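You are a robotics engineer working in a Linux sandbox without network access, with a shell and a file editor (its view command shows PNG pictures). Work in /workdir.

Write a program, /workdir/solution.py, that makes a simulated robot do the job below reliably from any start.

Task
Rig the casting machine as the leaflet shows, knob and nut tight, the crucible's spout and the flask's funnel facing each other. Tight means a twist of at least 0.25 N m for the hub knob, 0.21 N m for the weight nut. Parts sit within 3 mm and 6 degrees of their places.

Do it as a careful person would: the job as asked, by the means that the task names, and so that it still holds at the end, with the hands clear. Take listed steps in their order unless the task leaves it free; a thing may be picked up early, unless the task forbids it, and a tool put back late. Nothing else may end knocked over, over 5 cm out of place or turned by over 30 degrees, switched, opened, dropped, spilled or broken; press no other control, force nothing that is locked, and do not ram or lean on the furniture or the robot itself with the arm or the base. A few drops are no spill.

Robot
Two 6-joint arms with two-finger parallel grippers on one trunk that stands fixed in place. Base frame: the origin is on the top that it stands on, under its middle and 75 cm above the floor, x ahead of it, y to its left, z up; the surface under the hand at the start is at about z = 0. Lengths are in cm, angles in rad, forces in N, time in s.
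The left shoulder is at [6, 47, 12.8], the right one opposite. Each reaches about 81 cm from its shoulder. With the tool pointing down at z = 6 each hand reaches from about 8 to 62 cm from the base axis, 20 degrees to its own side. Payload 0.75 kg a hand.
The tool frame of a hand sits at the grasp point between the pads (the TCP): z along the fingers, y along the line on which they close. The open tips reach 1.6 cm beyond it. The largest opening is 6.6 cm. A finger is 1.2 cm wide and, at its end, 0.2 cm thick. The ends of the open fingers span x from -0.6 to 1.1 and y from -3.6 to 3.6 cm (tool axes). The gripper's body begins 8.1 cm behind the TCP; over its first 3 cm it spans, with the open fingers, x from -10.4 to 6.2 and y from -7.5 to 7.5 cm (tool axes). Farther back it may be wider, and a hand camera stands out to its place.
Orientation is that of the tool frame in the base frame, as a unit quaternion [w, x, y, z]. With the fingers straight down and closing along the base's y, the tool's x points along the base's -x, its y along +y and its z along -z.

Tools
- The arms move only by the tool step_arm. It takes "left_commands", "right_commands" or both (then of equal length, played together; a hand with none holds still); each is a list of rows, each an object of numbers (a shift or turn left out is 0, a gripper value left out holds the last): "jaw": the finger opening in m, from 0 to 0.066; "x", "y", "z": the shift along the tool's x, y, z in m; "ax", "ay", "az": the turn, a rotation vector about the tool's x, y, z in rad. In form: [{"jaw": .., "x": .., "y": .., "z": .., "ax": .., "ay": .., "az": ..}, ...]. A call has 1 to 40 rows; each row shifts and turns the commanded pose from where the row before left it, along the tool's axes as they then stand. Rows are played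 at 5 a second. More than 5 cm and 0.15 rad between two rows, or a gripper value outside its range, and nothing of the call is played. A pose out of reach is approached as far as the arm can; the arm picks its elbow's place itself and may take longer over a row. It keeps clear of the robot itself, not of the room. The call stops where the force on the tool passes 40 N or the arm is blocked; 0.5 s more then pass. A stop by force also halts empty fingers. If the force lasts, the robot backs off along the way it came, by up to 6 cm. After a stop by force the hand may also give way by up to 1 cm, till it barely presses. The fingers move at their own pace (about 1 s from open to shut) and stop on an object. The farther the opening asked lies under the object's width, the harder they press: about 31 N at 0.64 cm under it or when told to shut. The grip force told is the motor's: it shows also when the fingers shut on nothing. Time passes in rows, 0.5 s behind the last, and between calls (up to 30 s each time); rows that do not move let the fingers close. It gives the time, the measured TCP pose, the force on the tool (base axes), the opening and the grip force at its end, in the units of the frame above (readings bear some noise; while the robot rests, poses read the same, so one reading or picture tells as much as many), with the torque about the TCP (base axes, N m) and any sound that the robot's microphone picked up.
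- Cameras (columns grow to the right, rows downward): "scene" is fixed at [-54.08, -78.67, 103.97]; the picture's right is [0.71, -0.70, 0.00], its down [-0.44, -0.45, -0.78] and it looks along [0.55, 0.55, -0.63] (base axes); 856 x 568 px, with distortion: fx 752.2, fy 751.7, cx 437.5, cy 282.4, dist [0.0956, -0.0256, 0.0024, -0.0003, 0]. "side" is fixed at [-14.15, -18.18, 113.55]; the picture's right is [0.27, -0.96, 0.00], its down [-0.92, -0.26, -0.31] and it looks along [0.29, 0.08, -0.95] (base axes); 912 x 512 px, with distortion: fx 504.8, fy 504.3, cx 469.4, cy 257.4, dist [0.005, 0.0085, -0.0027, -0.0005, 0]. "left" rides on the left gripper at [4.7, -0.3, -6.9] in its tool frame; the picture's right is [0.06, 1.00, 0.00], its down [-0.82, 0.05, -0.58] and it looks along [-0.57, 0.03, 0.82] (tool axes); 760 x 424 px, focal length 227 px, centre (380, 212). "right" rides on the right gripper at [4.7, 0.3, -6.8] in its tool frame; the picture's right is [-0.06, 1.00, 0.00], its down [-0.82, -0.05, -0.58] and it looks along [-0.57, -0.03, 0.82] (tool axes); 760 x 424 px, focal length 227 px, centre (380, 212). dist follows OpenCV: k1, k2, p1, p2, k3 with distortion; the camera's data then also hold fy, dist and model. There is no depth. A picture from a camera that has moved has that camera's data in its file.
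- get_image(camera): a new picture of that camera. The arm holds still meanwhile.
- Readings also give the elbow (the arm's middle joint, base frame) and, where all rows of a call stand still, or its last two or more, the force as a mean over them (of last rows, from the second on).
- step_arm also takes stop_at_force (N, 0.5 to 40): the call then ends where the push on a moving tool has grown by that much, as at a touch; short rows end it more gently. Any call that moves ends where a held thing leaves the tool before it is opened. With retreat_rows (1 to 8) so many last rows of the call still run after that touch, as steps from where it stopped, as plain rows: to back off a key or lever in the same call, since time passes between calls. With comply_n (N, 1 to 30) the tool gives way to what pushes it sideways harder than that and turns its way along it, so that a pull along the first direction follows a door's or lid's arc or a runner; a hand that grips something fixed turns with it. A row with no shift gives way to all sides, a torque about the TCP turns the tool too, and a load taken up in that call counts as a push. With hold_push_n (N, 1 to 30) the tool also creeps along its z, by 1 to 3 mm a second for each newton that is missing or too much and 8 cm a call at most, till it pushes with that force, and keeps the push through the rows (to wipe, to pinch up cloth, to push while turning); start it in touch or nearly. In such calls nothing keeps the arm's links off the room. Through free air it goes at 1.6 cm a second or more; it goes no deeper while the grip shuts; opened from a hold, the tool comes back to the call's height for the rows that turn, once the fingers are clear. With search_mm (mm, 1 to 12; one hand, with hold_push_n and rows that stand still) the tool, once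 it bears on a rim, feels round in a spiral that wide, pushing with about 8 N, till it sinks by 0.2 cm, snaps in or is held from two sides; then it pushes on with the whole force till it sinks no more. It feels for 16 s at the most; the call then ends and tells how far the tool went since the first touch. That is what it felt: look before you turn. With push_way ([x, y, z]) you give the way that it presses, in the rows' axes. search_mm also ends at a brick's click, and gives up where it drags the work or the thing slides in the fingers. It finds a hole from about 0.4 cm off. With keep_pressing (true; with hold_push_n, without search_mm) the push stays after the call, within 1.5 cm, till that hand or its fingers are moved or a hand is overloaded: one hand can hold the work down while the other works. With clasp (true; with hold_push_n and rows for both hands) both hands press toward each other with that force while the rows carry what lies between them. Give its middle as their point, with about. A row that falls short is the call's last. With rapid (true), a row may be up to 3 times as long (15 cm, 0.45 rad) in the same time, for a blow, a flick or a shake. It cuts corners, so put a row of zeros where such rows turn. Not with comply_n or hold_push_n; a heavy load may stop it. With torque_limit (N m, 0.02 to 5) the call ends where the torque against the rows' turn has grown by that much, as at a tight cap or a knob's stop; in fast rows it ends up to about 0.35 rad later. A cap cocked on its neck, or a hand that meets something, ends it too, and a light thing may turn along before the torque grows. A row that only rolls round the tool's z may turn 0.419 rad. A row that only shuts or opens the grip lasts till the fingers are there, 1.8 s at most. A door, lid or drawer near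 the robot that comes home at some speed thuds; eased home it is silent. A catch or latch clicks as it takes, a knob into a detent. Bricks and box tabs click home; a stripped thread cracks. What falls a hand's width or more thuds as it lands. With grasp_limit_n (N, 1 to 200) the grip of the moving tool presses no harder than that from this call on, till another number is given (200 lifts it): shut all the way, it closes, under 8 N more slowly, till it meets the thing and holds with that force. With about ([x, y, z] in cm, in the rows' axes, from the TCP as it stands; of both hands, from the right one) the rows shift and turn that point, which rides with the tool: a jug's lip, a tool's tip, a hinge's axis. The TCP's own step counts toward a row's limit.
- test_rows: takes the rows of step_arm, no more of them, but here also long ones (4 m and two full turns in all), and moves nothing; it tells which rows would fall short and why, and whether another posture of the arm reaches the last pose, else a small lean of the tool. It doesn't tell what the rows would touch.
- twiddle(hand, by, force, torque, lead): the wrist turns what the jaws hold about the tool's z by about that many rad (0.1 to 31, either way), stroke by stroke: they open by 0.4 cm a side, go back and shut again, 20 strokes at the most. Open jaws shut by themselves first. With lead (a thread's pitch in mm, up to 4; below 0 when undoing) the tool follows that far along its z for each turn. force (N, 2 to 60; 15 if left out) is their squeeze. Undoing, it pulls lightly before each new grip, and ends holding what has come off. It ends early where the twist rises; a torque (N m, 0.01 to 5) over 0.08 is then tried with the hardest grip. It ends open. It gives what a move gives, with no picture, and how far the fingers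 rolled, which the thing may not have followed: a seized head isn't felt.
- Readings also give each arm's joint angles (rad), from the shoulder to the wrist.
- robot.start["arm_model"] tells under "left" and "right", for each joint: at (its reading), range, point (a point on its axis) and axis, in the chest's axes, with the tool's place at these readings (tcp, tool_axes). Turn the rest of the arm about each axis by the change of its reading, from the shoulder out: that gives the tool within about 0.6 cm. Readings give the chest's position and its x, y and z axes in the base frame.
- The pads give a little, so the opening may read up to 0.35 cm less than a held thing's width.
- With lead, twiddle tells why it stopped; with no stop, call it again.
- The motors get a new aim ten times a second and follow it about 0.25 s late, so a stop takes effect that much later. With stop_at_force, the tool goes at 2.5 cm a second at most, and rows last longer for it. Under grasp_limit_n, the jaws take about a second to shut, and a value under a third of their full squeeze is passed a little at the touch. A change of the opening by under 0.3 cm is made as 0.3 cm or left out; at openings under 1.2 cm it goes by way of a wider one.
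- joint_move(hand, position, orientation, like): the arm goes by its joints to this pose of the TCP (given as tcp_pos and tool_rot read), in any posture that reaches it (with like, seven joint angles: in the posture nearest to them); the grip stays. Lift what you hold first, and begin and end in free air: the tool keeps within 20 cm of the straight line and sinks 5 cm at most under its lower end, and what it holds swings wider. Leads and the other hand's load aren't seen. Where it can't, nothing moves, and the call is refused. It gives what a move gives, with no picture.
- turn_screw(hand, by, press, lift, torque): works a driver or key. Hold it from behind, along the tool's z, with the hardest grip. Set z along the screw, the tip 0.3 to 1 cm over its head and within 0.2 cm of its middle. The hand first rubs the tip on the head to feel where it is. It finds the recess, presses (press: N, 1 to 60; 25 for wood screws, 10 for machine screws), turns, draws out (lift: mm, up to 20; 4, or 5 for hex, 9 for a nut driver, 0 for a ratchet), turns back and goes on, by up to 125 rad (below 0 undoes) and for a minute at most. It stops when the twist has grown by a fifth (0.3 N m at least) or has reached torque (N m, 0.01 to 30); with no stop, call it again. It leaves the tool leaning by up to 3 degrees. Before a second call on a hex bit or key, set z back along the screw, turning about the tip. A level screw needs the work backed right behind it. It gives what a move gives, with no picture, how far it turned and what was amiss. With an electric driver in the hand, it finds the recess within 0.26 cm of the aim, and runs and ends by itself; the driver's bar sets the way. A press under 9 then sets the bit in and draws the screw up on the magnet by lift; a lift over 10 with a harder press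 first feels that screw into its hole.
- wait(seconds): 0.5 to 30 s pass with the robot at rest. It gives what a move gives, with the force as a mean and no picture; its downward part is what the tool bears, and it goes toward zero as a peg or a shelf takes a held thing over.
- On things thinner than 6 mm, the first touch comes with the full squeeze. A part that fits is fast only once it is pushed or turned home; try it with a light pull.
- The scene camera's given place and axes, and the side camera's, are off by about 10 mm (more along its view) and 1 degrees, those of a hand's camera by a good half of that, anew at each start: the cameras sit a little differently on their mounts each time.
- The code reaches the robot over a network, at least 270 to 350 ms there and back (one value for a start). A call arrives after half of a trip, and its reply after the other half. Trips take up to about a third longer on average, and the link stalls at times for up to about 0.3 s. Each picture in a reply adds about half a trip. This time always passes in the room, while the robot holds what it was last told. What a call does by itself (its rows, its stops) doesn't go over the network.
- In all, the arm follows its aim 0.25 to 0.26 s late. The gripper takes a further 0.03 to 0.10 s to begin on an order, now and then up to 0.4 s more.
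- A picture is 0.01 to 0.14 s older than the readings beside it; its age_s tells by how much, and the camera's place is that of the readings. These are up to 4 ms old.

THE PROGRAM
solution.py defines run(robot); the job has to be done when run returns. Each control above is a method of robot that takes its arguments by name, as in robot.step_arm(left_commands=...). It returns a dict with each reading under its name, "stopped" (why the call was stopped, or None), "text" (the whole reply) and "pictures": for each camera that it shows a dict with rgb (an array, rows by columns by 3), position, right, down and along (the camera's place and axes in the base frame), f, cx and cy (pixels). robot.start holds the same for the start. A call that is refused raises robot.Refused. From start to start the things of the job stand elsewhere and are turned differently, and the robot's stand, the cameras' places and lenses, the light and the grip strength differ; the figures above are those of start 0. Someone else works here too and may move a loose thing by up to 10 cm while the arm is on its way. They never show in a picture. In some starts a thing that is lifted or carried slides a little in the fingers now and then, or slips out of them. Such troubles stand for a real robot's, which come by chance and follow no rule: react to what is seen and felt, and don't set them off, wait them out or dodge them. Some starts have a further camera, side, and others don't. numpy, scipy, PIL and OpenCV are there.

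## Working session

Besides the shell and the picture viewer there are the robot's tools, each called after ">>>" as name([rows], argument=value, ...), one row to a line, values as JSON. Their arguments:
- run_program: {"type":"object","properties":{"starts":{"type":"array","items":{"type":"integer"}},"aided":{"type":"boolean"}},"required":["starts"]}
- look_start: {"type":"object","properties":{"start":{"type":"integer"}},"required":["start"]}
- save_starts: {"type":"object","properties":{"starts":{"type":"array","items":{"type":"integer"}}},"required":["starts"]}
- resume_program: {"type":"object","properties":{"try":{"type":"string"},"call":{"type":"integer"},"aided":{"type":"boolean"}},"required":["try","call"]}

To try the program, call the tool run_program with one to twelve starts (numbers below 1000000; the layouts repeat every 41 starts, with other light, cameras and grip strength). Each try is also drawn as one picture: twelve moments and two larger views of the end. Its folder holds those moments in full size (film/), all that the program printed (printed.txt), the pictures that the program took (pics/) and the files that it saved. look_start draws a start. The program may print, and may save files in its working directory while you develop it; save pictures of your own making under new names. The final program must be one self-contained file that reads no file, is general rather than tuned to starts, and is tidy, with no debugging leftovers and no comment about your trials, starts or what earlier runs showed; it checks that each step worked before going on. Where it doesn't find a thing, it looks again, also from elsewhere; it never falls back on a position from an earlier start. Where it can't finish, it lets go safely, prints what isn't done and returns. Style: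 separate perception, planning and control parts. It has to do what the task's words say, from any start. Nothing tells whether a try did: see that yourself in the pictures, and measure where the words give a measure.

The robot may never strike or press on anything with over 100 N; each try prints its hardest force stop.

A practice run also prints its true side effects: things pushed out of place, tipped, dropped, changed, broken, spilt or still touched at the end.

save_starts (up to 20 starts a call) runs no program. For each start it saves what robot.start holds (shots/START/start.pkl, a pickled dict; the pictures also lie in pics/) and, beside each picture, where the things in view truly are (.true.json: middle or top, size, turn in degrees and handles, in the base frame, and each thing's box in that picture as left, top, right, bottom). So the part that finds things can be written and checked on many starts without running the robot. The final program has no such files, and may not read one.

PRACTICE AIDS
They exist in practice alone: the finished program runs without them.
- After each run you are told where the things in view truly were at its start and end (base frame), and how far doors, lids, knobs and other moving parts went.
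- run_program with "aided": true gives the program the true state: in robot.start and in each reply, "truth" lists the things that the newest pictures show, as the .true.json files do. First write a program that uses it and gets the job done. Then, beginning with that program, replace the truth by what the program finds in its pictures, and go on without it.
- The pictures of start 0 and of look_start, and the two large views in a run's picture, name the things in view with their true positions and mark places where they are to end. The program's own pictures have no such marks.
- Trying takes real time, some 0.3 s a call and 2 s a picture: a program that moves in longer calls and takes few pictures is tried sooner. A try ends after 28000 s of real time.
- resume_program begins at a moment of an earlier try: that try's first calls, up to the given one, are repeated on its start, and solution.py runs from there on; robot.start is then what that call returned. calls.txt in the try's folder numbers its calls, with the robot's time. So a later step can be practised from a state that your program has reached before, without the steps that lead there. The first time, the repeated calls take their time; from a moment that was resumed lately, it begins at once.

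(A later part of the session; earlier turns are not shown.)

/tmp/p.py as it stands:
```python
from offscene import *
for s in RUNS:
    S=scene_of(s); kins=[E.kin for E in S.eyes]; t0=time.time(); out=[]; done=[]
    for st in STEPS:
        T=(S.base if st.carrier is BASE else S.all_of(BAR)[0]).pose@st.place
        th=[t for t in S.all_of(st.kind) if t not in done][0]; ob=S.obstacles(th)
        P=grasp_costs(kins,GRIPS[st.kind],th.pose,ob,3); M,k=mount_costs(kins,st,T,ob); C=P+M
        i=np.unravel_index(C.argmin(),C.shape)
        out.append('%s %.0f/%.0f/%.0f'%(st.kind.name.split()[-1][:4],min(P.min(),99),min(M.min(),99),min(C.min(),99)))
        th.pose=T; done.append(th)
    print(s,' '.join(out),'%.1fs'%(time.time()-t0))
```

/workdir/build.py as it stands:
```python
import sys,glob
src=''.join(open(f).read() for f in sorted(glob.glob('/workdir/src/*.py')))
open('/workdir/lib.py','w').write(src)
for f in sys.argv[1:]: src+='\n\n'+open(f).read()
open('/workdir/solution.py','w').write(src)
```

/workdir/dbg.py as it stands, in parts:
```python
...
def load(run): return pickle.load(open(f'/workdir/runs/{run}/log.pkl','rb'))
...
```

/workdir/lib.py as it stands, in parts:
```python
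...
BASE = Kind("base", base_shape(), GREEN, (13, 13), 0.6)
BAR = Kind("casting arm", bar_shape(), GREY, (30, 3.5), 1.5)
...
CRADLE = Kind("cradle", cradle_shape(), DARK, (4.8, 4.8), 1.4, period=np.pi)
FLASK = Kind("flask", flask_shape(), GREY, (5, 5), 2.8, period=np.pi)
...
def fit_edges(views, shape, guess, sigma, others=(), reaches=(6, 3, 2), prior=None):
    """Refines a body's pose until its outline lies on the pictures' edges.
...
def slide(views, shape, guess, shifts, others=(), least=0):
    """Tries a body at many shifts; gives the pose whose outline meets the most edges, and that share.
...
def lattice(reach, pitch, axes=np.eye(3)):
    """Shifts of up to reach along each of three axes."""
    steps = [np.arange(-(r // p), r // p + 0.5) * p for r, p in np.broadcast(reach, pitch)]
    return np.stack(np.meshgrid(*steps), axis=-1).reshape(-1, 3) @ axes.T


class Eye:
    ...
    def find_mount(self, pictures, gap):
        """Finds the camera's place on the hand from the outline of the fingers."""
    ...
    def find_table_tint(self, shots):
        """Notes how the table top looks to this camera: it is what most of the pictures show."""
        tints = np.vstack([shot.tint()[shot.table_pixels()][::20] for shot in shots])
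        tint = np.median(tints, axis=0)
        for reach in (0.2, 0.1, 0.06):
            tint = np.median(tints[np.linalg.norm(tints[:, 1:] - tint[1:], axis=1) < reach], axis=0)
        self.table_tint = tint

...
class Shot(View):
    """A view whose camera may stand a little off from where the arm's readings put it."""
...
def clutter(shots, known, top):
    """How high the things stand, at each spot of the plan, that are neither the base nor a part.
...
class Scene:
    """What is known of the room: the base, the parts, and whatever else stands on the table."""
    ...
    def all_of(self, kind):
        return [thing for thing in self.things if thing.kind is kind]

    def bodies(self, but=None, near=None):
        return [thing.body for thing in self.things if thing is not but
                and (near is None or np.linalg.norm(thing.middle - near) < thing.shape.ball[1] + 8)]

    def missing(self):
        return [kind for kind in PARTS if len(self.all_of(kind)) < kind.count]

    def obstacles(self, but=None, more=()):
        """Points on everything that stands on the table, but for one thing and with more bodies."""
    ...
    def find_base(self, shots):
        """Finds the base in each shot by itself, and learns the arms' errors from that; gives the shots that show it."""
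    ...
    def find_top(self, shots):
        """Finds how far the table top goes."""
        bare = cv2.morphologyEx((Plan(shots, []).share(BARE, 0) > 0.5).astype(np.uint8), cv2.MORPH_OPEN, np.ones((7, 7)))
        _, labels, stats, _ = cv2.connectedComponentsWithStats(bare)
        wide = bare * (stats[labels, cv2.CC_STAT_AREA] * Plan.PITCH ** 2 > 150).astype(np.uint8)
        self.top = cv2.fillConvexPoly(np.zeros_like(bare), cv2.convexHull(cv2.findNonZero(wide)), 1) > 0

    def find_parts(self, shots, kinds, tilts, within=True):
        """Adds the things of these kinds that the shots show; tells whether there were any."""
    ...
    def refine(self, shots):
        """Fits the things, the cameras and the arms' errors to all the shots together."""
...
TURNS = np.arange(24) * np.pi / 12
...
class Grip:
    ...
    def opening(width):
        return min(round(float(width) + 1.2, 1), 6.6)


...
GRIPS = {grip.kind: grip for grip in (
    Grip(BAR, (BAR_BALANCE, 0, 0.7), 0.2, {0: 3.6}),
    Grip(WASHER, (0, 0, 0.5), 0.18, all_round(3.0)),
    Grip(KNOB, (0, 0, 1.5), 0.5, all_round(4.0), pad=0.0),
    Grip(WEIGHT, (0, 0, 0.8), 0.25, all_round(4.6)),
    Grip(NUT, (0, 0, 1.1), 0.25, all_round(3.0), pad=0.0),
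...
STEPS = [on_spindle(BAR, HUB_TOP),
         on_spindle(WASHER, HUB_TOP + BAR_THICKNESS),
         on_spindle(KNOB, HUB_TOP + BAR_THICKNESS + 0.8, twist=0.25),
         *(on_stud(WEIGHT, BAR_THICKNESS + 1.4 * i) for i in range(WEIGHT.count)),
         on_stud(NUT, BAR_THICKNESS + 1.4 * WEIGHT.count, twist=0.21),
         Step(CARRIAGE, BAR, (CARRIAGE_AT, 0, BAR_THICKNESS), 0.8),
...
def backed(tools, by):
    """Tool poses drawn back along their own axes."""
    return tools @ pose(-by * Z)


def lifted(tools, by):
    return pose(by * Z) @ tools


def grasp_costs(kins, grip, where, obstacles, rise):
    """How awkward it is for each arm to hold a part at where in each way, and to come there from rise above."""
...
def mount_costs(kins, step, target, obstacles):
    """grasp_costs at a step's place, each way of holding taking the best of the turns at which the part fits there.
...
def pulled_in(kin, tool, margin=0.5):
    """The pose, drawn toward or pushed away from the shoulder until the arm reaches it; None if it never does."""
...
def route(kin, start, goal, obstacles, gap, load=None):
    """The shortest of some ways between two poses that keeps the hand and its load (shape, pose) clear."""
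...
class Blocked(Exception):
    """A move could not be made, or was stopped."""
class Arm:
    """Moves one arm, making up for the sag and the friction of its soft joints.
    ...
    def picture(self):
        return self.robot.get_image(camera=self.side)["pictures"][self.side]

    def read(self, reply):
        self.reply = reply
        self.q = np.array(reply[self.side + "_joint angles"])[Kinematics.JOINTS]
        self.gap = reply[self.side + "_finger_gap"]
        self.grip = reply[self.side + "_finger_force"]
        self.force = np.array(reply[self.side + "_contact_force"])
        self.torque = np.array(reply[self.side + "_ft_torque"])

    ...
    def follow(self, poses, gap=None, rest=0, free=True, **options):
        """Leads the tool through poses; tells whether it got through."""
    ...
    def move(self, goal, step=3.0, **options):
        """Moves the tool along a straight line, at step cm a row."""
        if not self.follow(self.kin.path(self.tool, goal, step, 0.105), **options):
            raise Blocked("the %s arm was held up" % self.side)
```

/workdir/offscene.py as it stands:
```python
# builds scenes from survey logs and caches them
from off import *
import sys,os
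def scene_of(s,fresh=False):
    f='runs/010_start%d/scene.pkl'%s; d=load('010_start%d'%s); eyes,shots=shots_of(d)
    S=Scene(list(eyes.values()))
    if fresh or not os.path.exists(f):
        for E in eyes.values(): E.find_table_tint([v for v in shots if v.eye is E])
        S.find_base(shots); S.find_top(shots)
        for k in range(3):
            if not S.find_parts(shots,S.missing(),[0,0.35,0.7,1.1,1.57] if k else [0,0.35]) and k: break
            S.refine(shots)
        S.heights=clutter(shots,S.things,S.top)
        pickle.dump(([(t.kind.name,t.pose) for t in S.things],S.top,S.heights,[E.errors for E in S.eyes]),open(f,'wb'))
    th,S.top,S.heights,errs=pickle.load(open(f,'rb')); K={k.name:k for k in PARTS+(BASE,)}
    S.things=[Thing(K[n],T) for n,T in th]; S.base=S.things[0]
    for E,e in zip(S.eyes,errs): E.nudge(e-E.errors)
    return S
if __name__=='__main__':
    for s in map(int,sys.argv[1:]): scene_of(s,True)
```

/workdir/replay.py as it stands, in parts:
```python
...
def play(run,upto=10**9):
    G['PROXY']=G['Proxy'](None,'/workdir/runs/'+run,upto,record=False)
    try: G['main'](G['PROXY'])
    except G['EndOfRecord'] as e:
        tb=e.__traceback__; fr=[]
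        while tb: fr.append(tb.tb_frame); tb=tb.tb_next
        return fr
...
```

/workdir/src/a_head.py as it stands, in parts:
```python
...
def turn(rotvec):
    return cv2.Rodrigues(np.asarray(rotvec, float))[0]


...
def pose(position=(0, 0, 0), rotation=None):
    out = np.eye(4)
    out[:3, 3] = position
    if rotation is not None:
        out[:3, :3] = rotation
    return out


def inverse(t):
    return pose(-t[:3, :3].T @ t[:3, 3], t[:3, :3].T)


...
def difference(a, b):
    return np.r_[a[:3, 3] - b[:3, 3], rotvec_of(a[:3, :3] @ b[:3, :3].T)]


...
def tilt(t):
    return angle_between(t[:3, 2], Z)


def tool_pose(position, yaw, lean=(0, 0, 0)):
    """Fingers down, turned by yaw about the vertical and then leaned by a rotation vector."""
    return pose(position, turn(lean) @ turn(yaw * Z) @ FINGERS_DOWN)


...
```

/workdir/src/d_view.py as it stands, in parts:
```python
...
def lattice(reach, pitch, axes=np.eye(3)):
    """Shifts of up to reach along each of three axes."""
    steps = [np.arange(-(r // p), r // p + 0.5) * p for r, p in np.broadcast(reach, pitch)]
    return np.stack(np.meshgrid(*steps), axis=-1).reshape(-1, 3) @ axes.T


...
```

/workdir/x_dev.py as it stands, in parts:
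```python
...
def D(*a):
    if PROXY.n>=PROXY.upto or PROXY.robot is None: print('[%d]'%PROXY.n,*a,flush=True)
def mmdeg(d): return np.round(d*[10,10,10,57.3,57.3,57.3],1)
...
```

View /workdir/shots/3/pics/000_scene.png

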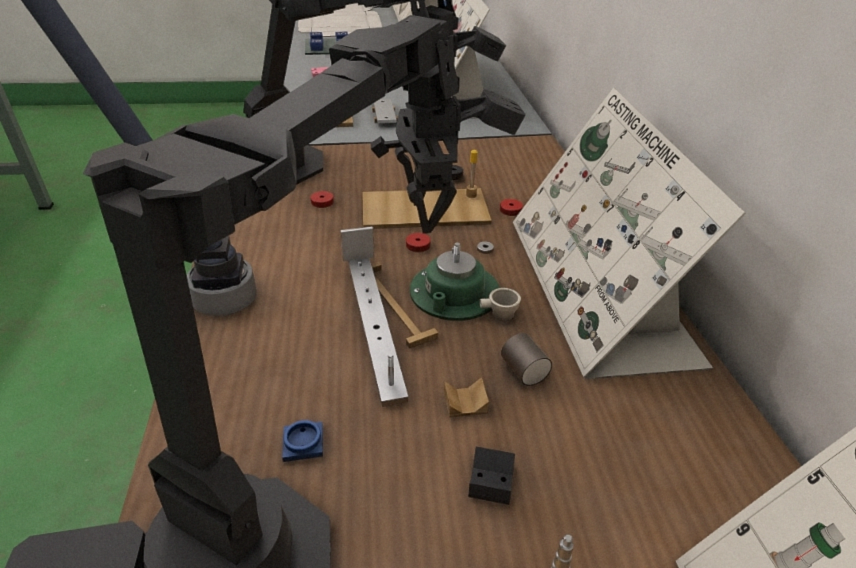

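```bash
cd /workdir; cat > x5.py <<'E'
SURVEY=[(33,22,24,0,0),(35,26,23,0,0.45),(30,10,23,-90,0.1),(30,30,24,-80,-0.1),(25,12,24,-170,0.0),(17,20,23,-175,0.3),(31,30,24,90,0.0),(32,46,24,85,0.25)]
def survey(robot):
    L=Arm(robot,'left'); R=Arm(robot,'right'); shots=[]
    R.move(tool_pose([28,-45,30],0))
    for A,sg in ((L,1),(R,-1)):
        got=[]
        for k,(x,y,z,yaw,nod) in enumerate(SURVEY):
            A.move(tool_pose([x,sg*y,z],sg*np.radians(yaw))@pose(rotation=turn(-nod*Y)),rest=4); got.append((A.picture(),A.q))
        A.move(tool_pose([28,sg*45,30],0))
        A.eye.find_mount([p for p,q in got],A.gap)
        mine=[Shot(p,A.eye,q,6.6) for p,q in got]; A.eye.find_table_tint(mine); shots+=mine
    S=Scene([L.eye,R.eye]); S.find_base(shots); S.find_top(shots)
    for k in range(3):
        new=S.find_parts(shots,S.missing(),[0,0.35,0.7,1.1,1.57] if k else [0,0.35])
        if not new and k: break
        S.refine(shots)
    print('missing',[k.name for k in S.missing()])
    S.heights=clutter(shots,S.things,S.top)
    return L,R,S

LOG=[]
def look(A):
    return Shot(A.picture(),A.eye,A.q,round(A.gap,1))
def state(A): return 'gap %.2f grip %.1f F %s T %s'%(A.gap,A.grip,A.force,A.torque)
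def travel(S,A,goal,gap=None,load=None,local=None):
    poses,cost=route(A.kin,A.tool,goal,S.obstacles(load),A.gap if gap is None else gap,(load.shape,local) if load else None)
    ok=A.follow(poses,gap,rest=4)
    D('travel',len(poses),'cost %.2f'%cost,ok,mmdeg(difference(A.tool,goal)),state(A))
    if not ok: raise Blocked(A.reply['text'])
def track(S,thing,shots,reach,sigma,more=()):
    others=S.bodies(but=thing,near=thing.middle)+list(more)
    guess=slide(shots[-1:],thing.shape,thing.pose,lattice(reach,0.08),others)[0] if reach else thing.pose
    fit=fit_edges(shots,thing.shape,guess,sigma,others,(5,3,2),prior=thing.pose)
    D('  track',thing.kind.name,'sup %.2f n %d'%(fit.support,fit.count),mmdeg(difference(fit.pose,thing.pose)),'sd',mmdeg(np.sqrt(np.diag(fit.spread))))
    thing.pose=fit.pose
    return fit
def in_hand(S,thing,shot,local,reach,sigma):
    was=shot.tool@local
    guess=slide([shot],thing.shape,was,lattice((reach,reach/2,reach),0.06,shot.tool[:3,:3]))[0] if reach else was
    fit=fit_edges([shot],thing.shape,guess,sigma,(),(6,3,2),prior=was)
    new=inverse(shot.tool)@fit.pose
    D('  in hand sup %.2f n %d'%(fit.support,fit.count),mmdeg(difference(new,local)),'sd',mmdeg(np.sqrt(np.diag(fit.spread))))
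    thing.pose=fit.pose
    return new
def pick(S,A,thing,way):
    grip=GRIPS[thing.kind]; width=grip.widths[way[1]]; gap=grip.opening(width)
    grasp=lambda:thing.pose@grip.poses[way]
    off={FLASK:4.2,CRADLE:3.2}.get(thing.kind,2.5)
    travel(S,A,pulled_in(A.kin,backed(grasp(),off+5)),gap)
    lean=0.1 if tilt(thing.pose)>0.02 else 0.01
    track(S,thing,[look(A)],0.8,[0.3,0.3,0.2,lean,lean,0.1])
    A.move(backed(grasp(),off),step=2,rest=4)
    track(S,thing,[look(A)],0.25,[0.15,0.15,0.1,lean,lean,0.05])
    A.move(grasp(),step=0.8,rest=3); D('at grasp',mmdeg(difference(A.tool,grasp())),state(A))
    if np.linalg.norm(A.tool[:3,3]-grasp()[:3,3])>0.08:
        A.move(grasp(),step=0.8,rest=3); D('at grasp',mmdeg(difference(A.tool,grasp())),state(A))
    local=inverse(A.tool)@thing.pose
    A.play([{'jaw':0.0},{'x':0.0},{'x':0.0}],grasp_limit_n=grip.squeeze); D('closed',mmdeg(difference(A.tool,grasp())),state(A))
    goal=lifted(A.tool,3); A.move(goal,step=1,rest=4); D('lifted',mmdeg(difference(A.tool,goal)),state(A))
    return in_hand(S,thing,look(A),local,0.4,[0.2,0.2,0.15,0.05,0.05,0.05])
def mount(S,A,step,thing,local,k):
    carrier=S.base if step.carrier is BASE else S.all_of(BAR)[0]
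    target=lambda up:lifted(carrier.pose@step.place@pose(rotation=turn(TURNS[k]*Z)),up)
    tool=lambda up:target(up)@inverse(local)
    def see(reach):
        nonlocal local
        shot=look(A); local=in_hand(S,thing,shot,local,reach/2,[0.1,0.1,0.06,0.03,0.03,0.03])
        track(S,carrier,[shot],reach,[0.3,0.3,0.15,0.01,0.01,0.02] if reach>0.3 else [0.1,0.1,0.08,0.005,0.005,0.01])
    travel(S,A,pulled_in(A.kin,tool(step.entry+2.5)@pose([-2.5,0,0]),0.2),None,thing,local)
    see(0.6)
    for i in range(4):
        A.move(tool(step.entry+0.5),step=1.5,rest=4)
        see(0.2)
        e=difference(thing.pose,target(step.entry+0.5)); D('hover',mmdeg(e),state(A))
        if np.hypot(*e[:2])<0.06: break
    for up in np.r_[np.arange(step.entry-0.3,0,-0.8),-0.15]:
        A.move(tool(up),step=0.3,rest=2); e=difference(A.tool,tool(up)); D('down %.1f'%up,mmdeg(e),state(A))
        if e[2]>0.3: break
    see(0)
    D('seat',mmdeg(difference(thing.pose,target(0))))
    if step.twist:
        for i in range(3):
            A.read(A.robot.twiddle(hand=A.side,by=12.0,force=15,torque=0.4,lead=1.5)); A.aim=A.q.copy()
            D(A.reply['text'].split('clock')[0],A.reply['stopped'],mmdeg(difference(A.tool,tool(0))),state(A))
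            D(A.reply['text'])
            if A.reply['stopped']: break
    grip=GRIPS[thing.kind]
    A.play([{'jaw':float(min(A.gap+1.2,6.6))/100},{'x':0.0}],grasp_limit_n=200)
    A.move(backed(A.tool,4.5),step=1.5,rest=4)
    shot=look(A); track(S,carrier,[shot],0,[0.1,0.1,0.08,0.005,0.005,0.02]); track(S,thing,[shot],0.3,[0.2,0.2,0.2,0.05,0.05,0.05])
    D('placed',thing.kind.name,mmdeg(difference(thing.pose,target(0))))
def main(robot):
    L,R,S=survey(robot); arms=[L,R]; kins=[A.kin for A in arms]; done=[]; last=None
    for st in STEPS[:NSTEPS]:
        T=(S.base if st.carrier is BASE else S.all_of(BAR)[0]).pose@st.place
        best=None
        for th in S.all_of(st.kind):
            if th in done: continue
            ob=S.obstacles(th); P=grasp_costs(kins,GRIPS[st.kind],th.pose,ob,3); M,k=mount_costs(kins,st,T,ob); C=P+M
            i=np.unravel_index(C.argmin(),C.shape)
            if best is None or C[i]<best[0]: best=C[i],th,i,k[i]
        c,th,i,k=best; A=arms[i[0]]
        D('=====',st.kind.name,'cost %.1f'%c,i,k,th.pose[:3,3])
        if c>50: continue
        if last is not None and last is not A: travel(S,last,tool_pose([28,45 if last is L else -45,30],0))
        last=A
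        local=pick(S,A,th,i[1:]); mount(S,A,st,th,local,k); done.append(th)
    travel(S,A,tool_pose([28,45 if A is L else -45,30],0))
NSTEPS=3
E
python3 build.py x_dev.py x5.py; ./py /tmp/p.py
```

```text
0 arm 0/1/1 wash 1/1/1 knob 0/0/2 weig 1/0/1 weig 1/0/3 weig 1/0/1 nut 1/0/2 carr 2/0/3 crad 0/0/1 flas 0/0/1 cruc 0/1/2 rod 0/0/0 1.4s
2 arm 1/1/1 wash 1/1/1 knob 1/0/1 weig 1/0/1 weig 1/0/1 weig 1/0/3 nut 1/1/2 carr 1/0/3 crad 92/0/94 flas 0/0/0 cruc 0/0/2 rod 0/0/0 1.4s
3 arm 0/1/1 wash 1/1/4 knob 0/0/99 weig 1/0/2 weig 1/0/1 weig 2/0/3 nut 1/1/1 carr 3/0/4 crad 0/0/0 flas 0/0/2 cruc 1/0/1 rod 0/0/3 1.2s
5 arm 1/1/1 wash 33/1/39 knob 1/0/1 weig 1/0/1 weig 0/0/1 weig 1/0/1 nut 1/1/1 carr 1/1/2 crad 3/0/5 flas 0/0/0 cruc 0/1/2 rod 0/0/0 1.3s
6 arm 0/1/1 wash 36/1/39 knob 1/0/99 weig 1/0/2 weig 1/0/2 weig 2/0/2 nut 99/0/99 carr 1/0/3 crad 0/0/0 flas 0/0/0 cruc 0/1/2 rod 0/0/0 1.4s
10 arm 1/1/1 wash 0/1/1 knob 0/0/0 weig 1/0/1 weig 1/0/1 weig 1/0/2 nut 0/1/1 carr 1/0/1 crad 0/0/0 flas 7/0/9 cruc 0/1/2 rod 0/0/0 1.2s
11 arm 0/1/1 wash 1/1/1 knob 0/1/1 weig 1/0/1 weig 2/0/2 weig 1/0/1 nut 0/0/1 carr 1/0/1 crad 0/0/0 flas 0/0/1 cruc 12/0/31 rod 0/0/2 1.5s
15 arm 1/1/1 wash 0/1/3 knob 0/0/99 weig 0/0/0 weig 6/0/8 weig 1/0/3 nut 77/1/99 carr 3/0/3 crad 37/0/39 flas 0/0/0 cruc 0/0/0 rod 0/0/3 1.1s
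16 arm 23/1/32 wash 1/1/1 knob 0/0/0 weig 1/0/1 weig 1/0/3 weig 0/0/1 nut 1/0/26 carr 1/0/1 crad 0/0/2 flas 8/0/9 cruc 0/1/1 rod 0/0/0 1.2s
22 arm 1/1/3 wash 1/1/1 knob 0/0/0 weig 1/0/1 weig 0/0/0 weig 1/0/3 nut 1/1/1 carr 3/0/3 crad 2/0/6 flas 34/0/99 cruc 0/0/0 rod 0/0/0 1.2s
29 arm 0/1/1 wash 3/1/6 knob 0/0/0 weig 10/0/10 weig 5/0/7 weig 1/0/1 nut 0/0/1 carr 1/0/1 crad 0/0/0 flas 11/0/11 cruc 0/0/6 rod 0/0/0 1.1s
```

>>> run_program(starts=[10], aided=true)

```text
start 10: the program ran to its end; ended at 126 s after 41 calls; force stops 0; side effects: none; picture: runs/013_start10/film.png
truly, at the start (base frame, cm): casting arm middle [27.2, 20.9, 3.7], turned 180.0 degrees; thick washer middle [52.8, 42.0, 0.4], turned -8.0 degrees; counterweight middle [29.0, -4.0, 0.7], turned -134.0 degrees; counterweight middle [52.9, 33.8, 0.7], turned -142.0 degrees; counterweight middle [14.5, 32.6, 0.7], turned -41.0 degrees; stop rod middle [45.5, 37.0, 6.0], turned -90.0 degrees; flask cradle middle [27.1, -33.5, 1.4], turned -174.0 degrees; plaster flask middle [27.0, 7.4, 2.5], turned 59.0 degrees; crucible carriage middle [42.3, -29.6, 0.9], turned -160.0 degrees; crucible middle [46.2, -17.9, 1.9], turned 3.0 degrees; hub knob middle [21.7, 27.2, 1.2], turned -93.0 degrees; weight nut middle [32.5, 45.3, 0.8], turned 143.0 degrees; flask chock middle [34.5, -18.0, 1.2], turned -90.0 degrees; arm rest middle [22.9, 6.5, 0.6], turned -90.0 degrees; weight board middle [35.5, 33.5, 1.5], turned -90.0 degrees; casting machine leaflet middle [62.0, 4.2, 13.3], turned -89.0 degrees
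truly, at the end (base frame, cm): casting arm middle [27.2, 20.9, 3.7], turned 180.0 degrees; thick washer middle [52.8, 42.0, 0.4], turned -8.0 degrees; counterweight middle [29.0, -4.0, 0.7], turned -134.0 degrees; counterweight middle [52.9, 33.8, 0.7], turned -142.0 degrees; counterweight middle [14.5, 32.6, 0.7], turned -41.0 degrees; stop rod middle [45.5, 37.0, 6.0], turned -90.0 degrees; flask cradle middle [27.1, -33.5, 1.4], turned -174.0 degrees; plaster flask middle [27.0, 7.4, 2.5], turned 59.0 degrees; crucible carriage middle [42.3, -29.6, 0.9], turned -160.0 degrees; crucible middle [46.2, -17.9, 1.9], turned 3.0 degrees; hub knob middle [21.7, 27.2, 1.2], turned -93.0 degrees; weight nut middle [32.5, 45.3, 0.8], turned 143.0 degrees; arm rest middle [22.9, 6.5, 0.6], turned -90.0 degrees; weight board middle [35.5, 33.5, 1.5], turned -90.0 degrees; stepped stick middle [37.0, -46.5, 8.0], turned -90.0 degrees; end knob middle [29.5, -46.5, 2.0], turned -90.0 degrees
missing []
[37] ===== casting arm cost 1.2 (np.int64(0), np.int64(3), np.int64(12)) 0 [29.25 20.98 -0.03]
[38] travel 13 cost 0.00 True [ 1.   0.2 -0.1 -0.3 -0.3 -0.1] gap 4.80 grip 0.1 F [-1.7  2.  -0.5] T [-0.02  0.02 -0.03]
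[39]   track casting arm sup 0.84 n 344 [ 0.3 -0.3  0.5  0.2 -0.3 -0.1] sd [0.1 0.1 0.2 0.2 0.1 0. ]
Traceback (most recent call last):
  File "solution.py", line 1499, in run
    try: main(PROXY)
         ~~~~^^^^^^^
  File "solution.py", line 1611, in main
    local=pick(S,A,th,i[1:]); mount(S,A,st,th,local,k); done.append(th)
  File "solution.py", line 1557, in pick
    track(S,thing,[look(A)],0.25,[0.15,0.15,0.1,lean,lean,0.05])
    ~~~~~^^^^^^^^^^^^^^^^^^^^^^^^^^^^^^^^^^^^^^^^^^^^^^^^^^^^^^^
  File "solution.py", line 1536, in track
    guess=slide(shots[-1:],thing.shape,thing.pose,lattice(reach,0.08),others)[0] if reach else thing.pose
                                                  ~~~~~~~^^^^^^^^^^^^
  File "solution.py", line 769, in lattice
    return np.stack(np.meshgrid(*steps), axis=-1).reshape(-1, 3) @ axes.T
           ~~~~~~~~~~~~~~~~~~~~~~~~~~~~~~~~~~~~~~~~~~~~~~^^^^^^^
ValueError: cannot reshape array of size 7 into shape (3)
calls 41 cpu 25 MB 251
```

```bash
cd /workdir; sed -i 's/for r, p in np.broadcast(reach, pitch)\]/for r, p in np.broadcast(reach, pitch * np.ones(3))]/' src/d_view.py; sed -i 's/pitch \* np.ones(3))\]/np.ones(3) * pitch)]/' src/d_view.py; python3 build.py x_dev.py x5.py; echo "013_start10 41" > resume.txt; tail -2 runs/013_start10/calls.txt
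```

```text
40 125.8 s step_arm
41 126.2 s get_image
```

>>> resume_program(try="013_start10", call=41, aided=true)

```text
start 10: the program ran to its end; ended at 394 s after 74 calls; force stops 0; side effects: none; picture: runs/014_start10/film.png
truly, at the start (base frame, cm): casting arm middle [27.2, 20.9, 3.7], turned 180.0 degrees; thick washer middle [52.8, 42.0, 0.4], turned -8.0 degrees; counterweight middle [29.0, -4.0, 0.7], turned -134.0 degrees; counterweight middle [52.9, 33.8, 0.7], turned -142.0 degrees; counterweight middle [14.5, 32.6, 0.7], turned -41.0 degrees; stop rod middle [45.5, 37.0, 6.0], turned -90.0 degrees; flask cradle middle [27.1, -33.5, 1.4], turned -174.0 degrees; plaster flask middle [27.0, 7.4, 2.5], turned 59.0 degrees; crucible carriage middle [42.3, -29.6, 0.9], turned -160.0 degrees; crucible middle [46.2, -17.9, 1.9], turned 3.0 degrees; hub knob middle [21.7, 27.2, 1.2], turned -93.0 degrees; weight nut middle [32.5, 45.3, 0.8], turned 143.0 degrees; flask chock middle [34.5, -18.0, 1.2], turned -90.0 degrees; arm rest middle [22.9, 6.5, 0.6], turned -90.0 degrees; weight board middle [35.5, 33.5, 1.5], turned -90.0 degrees; casting machine leaflet middle [62.0, 4.2, 13.3], turned -89.0 degrees
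truly, at the end (base frame, cm): casting arm middle [37.5, 4.7, 9.9], turned -91.0 degrees; thick washer middle [37.5, 6.4, 7.8], turned 64.0 degrees; counterweight middle [29.0, -4.0, 0.7], turned -134.0 degrees; counterweight middle [52.9, 33.8, 0.7], turned -142.0 degrees; counterweight middle [14.5, 32.6, 0.7], turned -41.0 degrees; stop rod middle [45.5, 37.0, 6.0], turned -90.0 degrees; flask cradle middle [27.1, -33.5, 1.4], turned -174.0 degrees; plaster flask middle [27.0, 7.4, 2.5], turned 59.0 degrees; crucible carriage middle [42.3, -29.6, 0.9], turned -160.0 degrees; crucible middle [46.2, -17.9, 1.9], turned 3.0 degrees; hub knob middle [37.5, 6.5, 9.7], turned -151.0 degrees; weight nut middle [32.5, 45.3, 0.8], turned 143.0 degrees; stepped stick middle [37.0, -46.5, 8.0], turned -90.0 degrees; end knob middle [29.5, -46.5, 2.0], turned -90.0 degrees; stick board middle [33.5, -46.5, 1.0], turned -90.0 degrees; weight board middle [35.5, 33.5, 1.5], turned -90.0 degrees
8 [ 0.2 -0.4  0.  -0.1 -0.   0. ] sd [0.  0.1 0.1 0.1 0.1 0.1]
[109] seat [-1.2  0.3 10.5 -0.6 -0.7  0.2]
[110]  None [  -3.1    2.6    7.4   -6.8    4.1 -144.9] gap 5.54 grip 0.0 F [-0.6 -0.1  0.4] T [0.05 0.03 0.02]
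[110] clock: 319.3
left_tcp_pos: [37.55, 7.02, 11.29]
left_tool_rot: [-0.012, 0.995, -0.089, -0.053]
left_contact_force: [-0.6, -0.1, 0.4]
left_mean force: [-0.64, 0.66, -1.23]
left_ft_torque: [0.05, 0.03, 0.02]
left_finger_gap: 5.54
left_finger_force: 0.0
left_joint angles: [0.88, 0.646, 0.0, 0.991, 0.058, 1.595, -2.443]
left_elbow: [20.49, 29.39, 33.22]
right_tcp_pos: [28.0, -45.15, 30.47]
right_tool_rot: [0.005, -0.001, 1.0, 0.0]
right_contact_force: [0.6, 0.1, -0.7]
right_mean force: [-0.17, -0.05, -0.02]
right_ft_torque: [0.0, -0.01, 0.04]
right_finger_gap: 6.6
right_finger_force: 0.2
right_joint angles: [0.084, -0.429, 0.0, 1.735, 0.0, 1.827, 0.082]
right_elbow: [-1.01, -47.61, 42.61]
chest position: [-0.03, 0.01, 12.8]
chest axes: [[1.0, 0.0, 0.0], [0.0, 1.0, 0.0], [0.0, 0.0, 1.0]]
fingers rolled: 12.008
strokes: 5
[111]  it turns too hard, or the strokes slip, at about 0.26 N m [ -5.1   1.2 -14.3  -0.5   1.7 -38.2] gap 6.57 grip 0.1 F [-0.3 -0.3 -0.4] T [0.03 0.05 0.01]
[111] clock: 384.6
left_tcp_pos: [37.32, 6.87, 9.24]
left_tool_rot: [-0.044, 0.663, 0.747, -0.022]
left_contact_force: [-0.3, -0.3, -0.4]
left_mean force: [-0.57, 0.47, 0.67]
left_ft_torque: [0.03, 0.05, 0.01]
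left_finger_gap: 6.57
left_finger_force: 0.1
left_joint angles: [0.885, 0.646, 0.0, 1.063, 0.058, 1.517, -0.574]
left_elbow: [20.41, 29.31, 33.22]
right_tcp_pos: [28.0, -45.16, 30.47]
right_tool_rot: [0.005, -0.001, 1.0, 0.0]
right_contact_force: [0.8, 0.2, 0.7]
right_mean force: [0.05, 0.1, -0.03]
right_ft_torque: [0.03, -0.01, 0.01]
right_finger_gap: 6.6
right_finger_force: 0.1
right_joint angles: [0.084, -0.429, 0.0, 1.735, 0.0, 1.827, 0.082]
right_elbow: [-1.01, -47.61, 42.61]
chest position: [-0.03, 0.01, 12.8]
chest axes: [[1.0, 0.0, 0.0], [0.0, 1.0, 0.0], [0.0, 0.0, 1.0]]
fingers rolled: 6.58
strokes: 5
stopped: it turns too hard, or the strokes slip, at about 0.26 N m
[114]   track base sup 0.69 n 332 [-0.7 -0.3 -0.9 -0.1 -0.2  0.6] sd [0.1 0.1 0.2 0.1 0.1 0.1]
[114]   track hub knob sup 0.69 n 309 [-0.4  0.2 -3.9  0.2  0.1  0. ] sd [0.1 0.2 0.2 0.4 0.4 2.9]
[114] placed hub knob [-0.5  0.7  7.5 -0.3 -0.4 -0.5]
[115] travel 18 cost 0.00 True [-0.6 -0.4  0.5  0.  -0.4  0. ] gap 6.57 grip 0.1 F [ 0.3  0.2 -1.4] T [-0.02 -0.02 -0.04]
calls 115 cpu 27 MB 255
```

```bash
cd /workdir; grep -v -E '^(left|right|chest)[_ ]' runs/014_start10/printed.txt | cut -c1-190
```

```text
missing []
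[41]   track casting arm sup 0.86 n 348 [ 0.3  0.4 -0.7 -0.1  0.1  0.2] sd [0.1 0.  0.1 0.2 0.1 0. ]
[42] at grasp [-0.   0.5  1.6 -0.1  0.2  0.3] gap 4.80 grip 0.2 F [-0.6  0.3  1.3] T [ 0.02 -0.02  0.03]
[43] at grasp [-0.2 -0.5 -0.1 -0.2 -0.2 -0.2] gap 4.80 grip 0.0 F [0.5 0.5 0.8] T [ 0.03  0.06 -0.03]
[44] closed [-0.8 -0.2 -0.8  0.2 -0.3 -0.2] gap 3.58 grip 21.2 F [0.7 0.8 5.4] T [-0.13  0.01 -0.01]
[45] lifted [-1.2  1.6 -3.1  0.7  0.4 -0. ] gap 3.58 grip 20.9 F [ 0.4 -0.3 -7.3] T [-0.04 -0.03 -0.03]
[46]   in hand sup 0.86 n 312 [-0.5 -0.7 -1.3  0.3 -0.3  0.2] sd [0.1 0.  0.1 0.2 0.1 0. ]
[47] travel 22 cost 0.00 True [-2.3 -1.3  2.4 -0.1  0.1 -0.8] gap 3.58 grip 20.9 F [ 1.5 -1.  -4.1] T [ 0.07  0.04 -0.02]
[48]   in hand sup 0.87 n 312 [-0.1  0.   0.  -0.1 -0.   0. ] sd [0.  0.1 0.1 0.  0.2 0. ]
[48]   track base sup 0.73 n 166 [-0.4  0.5 -1.4  0.4 -0.1 -0.3] sd [0.1 0.1 0.2 0.4 0.2 0.2]
[50]   in hand sup 0.88 n 315 [-0.  -0.  -0.1  0.2 -0.2  0. ] sd [0.  0.1 0.1 0.  0.2 0. ]
[50]   track base sup 0.67 n 192 [ 0.3  0.2  0.9  0.  -0.2  0.3] sd [0.1 0.1 0.2 0.2 0.2 0.1]
[50] hover [ 0.4  0.  -6.7  0.6  0.3  0.3] gap 3.58 grip 21.2 F [-2.7  3.2 -4.9] T [-0.01  0.    0.01]
[51] down 3.2 [ 1.2 -0.5 -4.7  0.5  0.1  0.3] gap 3.58 grip 20.5 F [ 4.  -5.2 -4.6] T [0.07 0.01 0.02]
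[52] down 2.5 [-0.  -0.5  1.6 -0.2  0.  -0.5] gap 3.58 grip 21.0 F [ 4.3 -5.2 -5.1] T [0.04 0.   0.03]
[53] down 1.7 [ 0.1  0.   2.  -0.3 -0.2  0.3] gap 3.58 grip 21.3 F [ 1.1  0.2 -3.2] T [ 0.07  0.04 -0.04]
[54] down 0.9 [ 0.1  1.   0.2 -0.2 -0.3  0.2] gap 3.58 grip 20.6 F [ 1.3 -0.4 -3.4] T [ 0.06 -0.03  0.01]
[55] down 0.1 [-0.8  0.1  1.1  0.1 -0.  -0.6] gap 3.58 grip 21.1 F [2.  0.2 0.8] T [ 0.05  0.12 -0.01]
[56] down -0.1 [-0.2 -0.1  3.1 -0.2  0.2  0.4] gap 3.58 grip 20.9 F [ 0.8 -0.3  5.1] T [ 0.14  0.19 -0.12]
[57]   in hand sup 0.79 n 316 [ 0.  -0.  -0.1 -0.1 -0.2  0. ] sd [0.  0.1 0.1 0.1 0.2 0. ]
[57]   track base sup 0.63 n 275 [-0.5 -0.1  0.4  0.1  0.3  0.3] sd [0.  0.1 0.2 0.1 0.1 0.1]
[57] seat [-0.2  0.   1.3 -0.  -0.   0.1]
[60]   track base sup 0.70 n 364 [ 0.3 -0.2 -0.1 -0.4  0.  -0.6] sd [0.1 0.1 0.1 0.1 0.1 0.1]
[60]   track casting arm sup 0.86 n 346 [ 0.2 -0.1  0.3  0.5  0.1  0. ] sd [0.1 0.1 0.2 0.1 0.2 0. ]
[60] placed casting arm [-0.3 -0.3  1.7  0.8  0.   0.7]
[60] ===== washer cost 2.4 (np.int64(0), np.int64(3), np.int64(1)) 11 [53.02 42.09  0.01]
[61] travel 22 cost 0.00 True [ 0.2  1.8  1.8  0.3 -0.1  0.4] gap 4.19 grip 0.1 F [-0.8 -0.2  0.9] T [-0.03  0.01 -0.03]
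[62]   track washer sup 0.92 n 91 [ 0.5 -0.2  0.2  0.  -0.1  0. ] sd [0.2 0.1 0.7 0.6 0.5 5.7]
[64]   track washer sup 0.89 n 117 [-0.4 -0.5  0.1 -0.  -0.3 -0. ] sd [0.2 0.1 0.4 0.5 0.5 2.9]
[65] at grasp [-1.2  0.8 -1.4 -0.2  0.5  0.2] gap 4.19 grip 0.0 F [ 0.6 -0.4  1.2] T [ 0.05  0.01 -0.06]
[66] at grasp [-0.6 -1.4  0.1 -0.1 -0.2 -0.3] gap 4.19 grip 0.0 F [2.  0.8 0. ] T [0.01 0.   0.  ]
[67] closed [-0.4 -1.5  1.1 -0.1 -0.3 -0.3] gap 2.68 grip 20.5 F [3.4 0.1 0.4] T [0.01 0.   0.01]
[68] lifted [-1.4 -0.3 -0.7  0.1  0.5 -0. ] gap 2.68 grip 21.1 F [-0.3 -0.2 -1.7] T [-0.04 -0.02 -0.01]
[69]   in hand sup 0.84 n 102 [ 1.  -1.1  0.5 -0.6  1.3 -0. ] sd [0.4 0.2 0.5 0.7 0.8 2.9]
[70] travel 25 cost 0.00 True [-2.1  0.9 -4.5  0.1 -0.3 -0. ] gap 2.68 grip 21.4 F [-0.8  0.8  1. ] T [-0.06 -0.02  0.  ]
[71]   in hand sup 0.57 n 101 [-0.5 -0.1  0.  -1.4  0.4  0. ] sd [0.1 0.4 0.4 0.8 0.8 1.7]
[71]   track base sup 0.67 n 294 [ 0.8  0.  -0.7 -0.  -0.2 -0.2] sd [0.1 0.1 0.2 0.1 0.1 0.1]
[73]   in hand sup 0.53 n 101 [-0.   0.2  0.3 -1.2  0.3  0. ] sd [0.2 0.4 0.4 0.8 0.9 1.7]
[73]   track base sup 0.69 n 310 [-1.3 -0.1  0.6 -0.1  0.3 -0.1] sd [0.  0.1 0.1 0.1 0.1 0.1]
[73] hover [ 1.3 -1.4  0.2 -0.5  0.9  0.1] gap 2.68 grip 21.1 F [-2.1  2.6 -1.1] T [-0.02 -0.01 -0.03]
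[75]   in hand sup 0.56 n 102 [-0.1 -0.2  0.3  0.4  0.1 -0. ] sd [0.1 0.3 0.4 0.8 0.8 1.7]
[75]   track base sup 0.69 n 313 [ 0.9  0.6 -0.2  0.   0.   0.1] sd [0.  0.1 0.1 0.1 0.1 0.1]
[75] hover [ 0.7 -0.3 -1.2  0.1 -0.2 -0. ] gap 2.68 grip 20.9 F [ 2.9 -3.3  0.2] T [-0.02  0.01 -0.02]
[77]   in hand sup 0.53 n 102 [-0.  -0.1 -0.1  0.6  0.1 -0. ] sd [0.2 0.3 0.4 0.8 0.9 1.7]
[77]   track base sup 0.67 n 313 [-0.5 -0.9 -0.5 -0.   0.  -0. ] sd [0.  0.1 0.1 0.1 0.1 0.1]
[77] hover [-0.3  2.6  0.1  0.3 -0.7  0. ] gap 2.68 grip 20.8 F [ 1.1 -1.2 -0.5] T [-0.05 -0.06  0.04]
[79]   in hand sup 0.54 n 101 [-0.   0.3 -0.1 -1.3 -0.5  0.1] sd [0.2 0.4 0.4 0.8 1.  1.7]
[79]   track base sup 0.68 n 316 [ 0.7  0.6  0.4 -0.1 -0.2  0. ] sd [0.  0.1 0.1 0.1 0.1 0.1]
[79] hover [ 1.5 -0.7  1.8  0.5  1.5  0.2] gap 2.68 grip 20.9 F [-2.5  2.6 -0.5] T [ 0.01 -0.03  0.05]
[80] down 2.0 [-1.3 -0.6 -0.2 -0.1  0.  -0.2] gap 2.68 grip 20.6 F [ 3.2 -4.8 -0.5] T [-0.02  0.01 -0.04]
[81] down 1.2 [-0.8 -0.5  0.6 -0.1 -0.  -0.3] gap 2.68 grip 21.0 F [-0.9 -0.7  0.1] T [0.   0.03 0.  ]
[82] down 0.4 [ 0.  -1.1  2.6 -0.1 -0.2 -0. ] gap 2.68 grip 20.9 F [0.2 0.  9.7] T [-0.02  0.09 -0.04]
[83] down -0.1 [ 0.4 -1.5  8.  -0.7 -0.5  0.1] gap 2.70 grip 21.1 F [-1.6  0.2 12.7] T [-0.01  0.1  -0.02]
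[84]   in hand sup 0.55 n 103 [-0.5 -0.1 -0.3 -0.7 -1.4  0.1] sd [0.1 0.3 0.4 0.7 0.7 1.7]
[84]   track base sup 0.64 n 299 [-0.  -0.9  0.5  0.  -0.1  0. ] sd [0.  0.1 0.1 0.1 0.1 0.1]
[84] seat [ 0.8 -0.4  6.3  0.7  0.2  0.1]
[87]   track base sup 0.68 n 360 [-0.5  0.4 -0.6  0.1  0.1  0. ] sd [0.1 0.1 0.1 0.1 0.1 0.1]
[87]   track washer sup 0.54 n 101 [-0.6  0.5 -4.   0.6  0.3 -0. ] sd [0.2 0.5 0.8 1.4 1.5 2.9]
[87] placed washer [ 0.5 -0.2  3.   1.1  0.3  0.1]
[87] ===== hub knob cost 0.1 (np.int64(0), np.int64(3), np.int64(1)) 2 [21.89 27.23  0.13]
[88] travel 23 cost 0.00 True [ 0.2  0.4  2.4 -0.1 -0.1 -0.3] gap 5.21 grip 0.0 F [-1.4  0.3  0.9] T [ 0.   -0.01  0.03]
[89]   track hub knob sup 0.59 n 253 [-0.1  0.   3.2 -0.1 -1.2  0.1] sd [0.2 0.2 0.4 0.5 0.4 5.7]
[91]   track hub knob sup 0.56 n 324 [ 0.6 -0.2 -1.3 -0.1 -1.6  0. ] sd [0.2 0.1 0.2 0.4 0.3 2.8]
[92] at grasp [ 0.3  0.2 -0.7 -0.2  0.2 -0.1] gap 5.21 grip 0.2 F [ 0.1 -0.2  0.8] T [-0.01  0.01 -0.03]
[93] at grasp [ 0.3  0.2  1.   0.1 -0.1  0.5] gap 5.21 grip 0.1 F [ 0.4  1.5 -1.3] T [0.01 0.05 0.  ]
[94] closed [ 0.2 -0.   2.2 -0.  -0.2  0.5] gap 3.84 grip 20.8 F [0.5 0.1 0.1] T [-0.02 -0.03 -0.03]
[95] lifted [-1.7 -1.5 -1.   0.   0.  -0.3] gap 3.84 grip 20.7 F [-0.2  0.1 -1.6] T [0.   0.   0.02]
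[96]   in hand sup 0.60 n 330 [-1.   0.4  2.7 -1.1 -1.7  0. ] sd [0.2 0.1 0.1 0.4 0.3 2.9]
[97] travel 18 cost 0.00 True [-0.4  0.3 -5.9  0.4  0.2 -0.1] gap 3.84 grip 20.8 F [-0.7  1.1 -0.3] T [ 0.02 -0.01  0.03]
[98]   in hand sup 0.61 n 330 [ 0.  -0.   0.1  0.   0.1 -0. ] sd [0.1 0.1 0.1 0.3 0.3 1.7]
[98]   track base sup 0.67 n 269 [0.1 0.7 0.5 0.4 0.3 0.2] sd [0.1 0.1 0.2 0.1 0.1 0.1]
[100]   in hand sup 0.60 n 329 [ 0.1  0.  -0.1 -0.   0.1 -0. ] sd [0.1 0.1 0.1 0.3 0.3 1.7]
[100]   track base sup 0.74 n 274 [-0.1 -1.1  0.1 -0.1  0.2 -0.4] sd [0.1 0.1 0.2 0.1 0.1 0.1]
[100] hover [-2.2 -1.1  0.4 -0.1  0.1  0.2] gap 3.84 grip 20.5 F [ 3.1 -3.3  0.7] T [ 0.03 -0.02 -0.05]
[102]   in hand sup 0.61 n 329 [-0.1  0.   0.  -0.1 -0.1 -0. ] sd [0.1 0.1 0.1 0.3 0.3 1.7]
[102]   track base sup 0.75 n 271 [-0.1  0.9 -0.5  0.1  0.   0. ] sd [0.1 0.1 0.2 0.1 0.1 0.1]
[102] hover [ 1.9  0.5  0.3 -0.  -0.6  0.3] gap 3.84 grip 20.5 F [-0.5 -0.3 -0.1] T [0.01 0.07 0.05]
[104]   in hand sup 0.60 n 329 [ 0.1 -0.  -0.   0.1  0.1  0. ] sd [0.1 0.1 0.1 0.3 0.3 1.7]
[104]   track base sup 0.74 n 270 [ 0.1 -0.6  0.6 -0.1 -0.  -0. ] sd [0.1 0.1 0.2 0.1 0.1 0.1]
[104] hover [-2.9 -0.8  1.  -0.   0.3 -0.4] gap 3.84 grip 21.0 F [-1.9  2.4 -0.9] T [-0.02 -0.04  0.06]
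[106]   in hand sup 0.60 n 329 [-0.1  0.   0.  -0.1 -0.1 -0. ] sd [0.1 0.1 0.1 0.3 0.3 1.7]
[106]   track base sup 0.75 n 276 [ 0.2  0.4  0.3  0.1 -0.   0. ] sd [0.1 0.1 0.2 0.1 0.1 0.1]
[106] hover [ 2.   0.9  0.2  0.1 -0.2  0.1] gap 3.84 grip 21.0 F [-2.3  1.7 -0.9] T [ 0.    0.04 -0.01]
[107] down 1.2 [ 1.5 -0.3  2.9 -0.  -0.2  0.1] gap 3.83 grip 20.7 F [ 0.8 -0.1  9.2] T [ 0.08  0.1  -0.03]
[108] down 0.4 [-0.1 -1.1  4.7 -0.8 -0.4  0.2] gap 3.63 grip 19.1 F [ 1.6  0.4 12. ] T [ 0.23 -0.12  0.03]
[109]   in hand sup 0.61 n 301 [ 1.9  0.3 -1.3 -0.3 -0.1 -0. ] sd [0.1 0.1 0.1 0.3 0.3 1.7]
[109]   track base sup 0.74 n 268 [ 0.2 -0.4  0.  -0.1 -0.   0. ] sd [0.  0.1 0.1 0.1 0.1 0.1]
[109] seat [-1.2  0.3 10.5 -0.6 -0.7  0.2]
[110]  None [  -3.1    2.6    7.4   -6.8    4.1 -144.9] gap 5.54 grip 0.0 F [-0.6 -0.1  0.4] T [0.05 0.03 0.02]
[110] clock: 319.3
fingers rolled: 12.008
strokes: 5
[111]  it turns too hard, or the strokes slip, at about 0.26 N m [ -5.1   1.2 -14.3  -0.5   1.7 -38.2] gap 6.57 grip 0.1 F [-0.3 -0.3 -0.4] T [0.03 0.05 0.01]
[111] clock: 384.6
fingers rolled: 6.58
strokes: 5
stopped: it turns too hard, or the strokes slip, at about 0.26 N m
[114]   track base sup 0.69 n 332 [-0.7 -0.3 -0.9 -0.1 -0.2  0.6] sd [0.1 0.1 0.2 0.1 0.1 0.1]
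[114]   track hub knob sup 0.69 n 309 [-0.4  0.2 -3.9  0.2  0.1  0. ] sd [0.1 0.2 0.2 0.4 0.4 2.9]
[114] placed hub knob [-0.5  0.7  7.5 -0.3 -0.4 -0.5]
[115] travel 18 cost 0.00 True [-0.6 -0.4  0.5  0.  -0.4  0. ] gap 6.57 grip 0.1 F [ 0.3  0.2 -1.4] T [-0.02 -0.02 -0.04]
calls 115 cpu 27 MB 255
```

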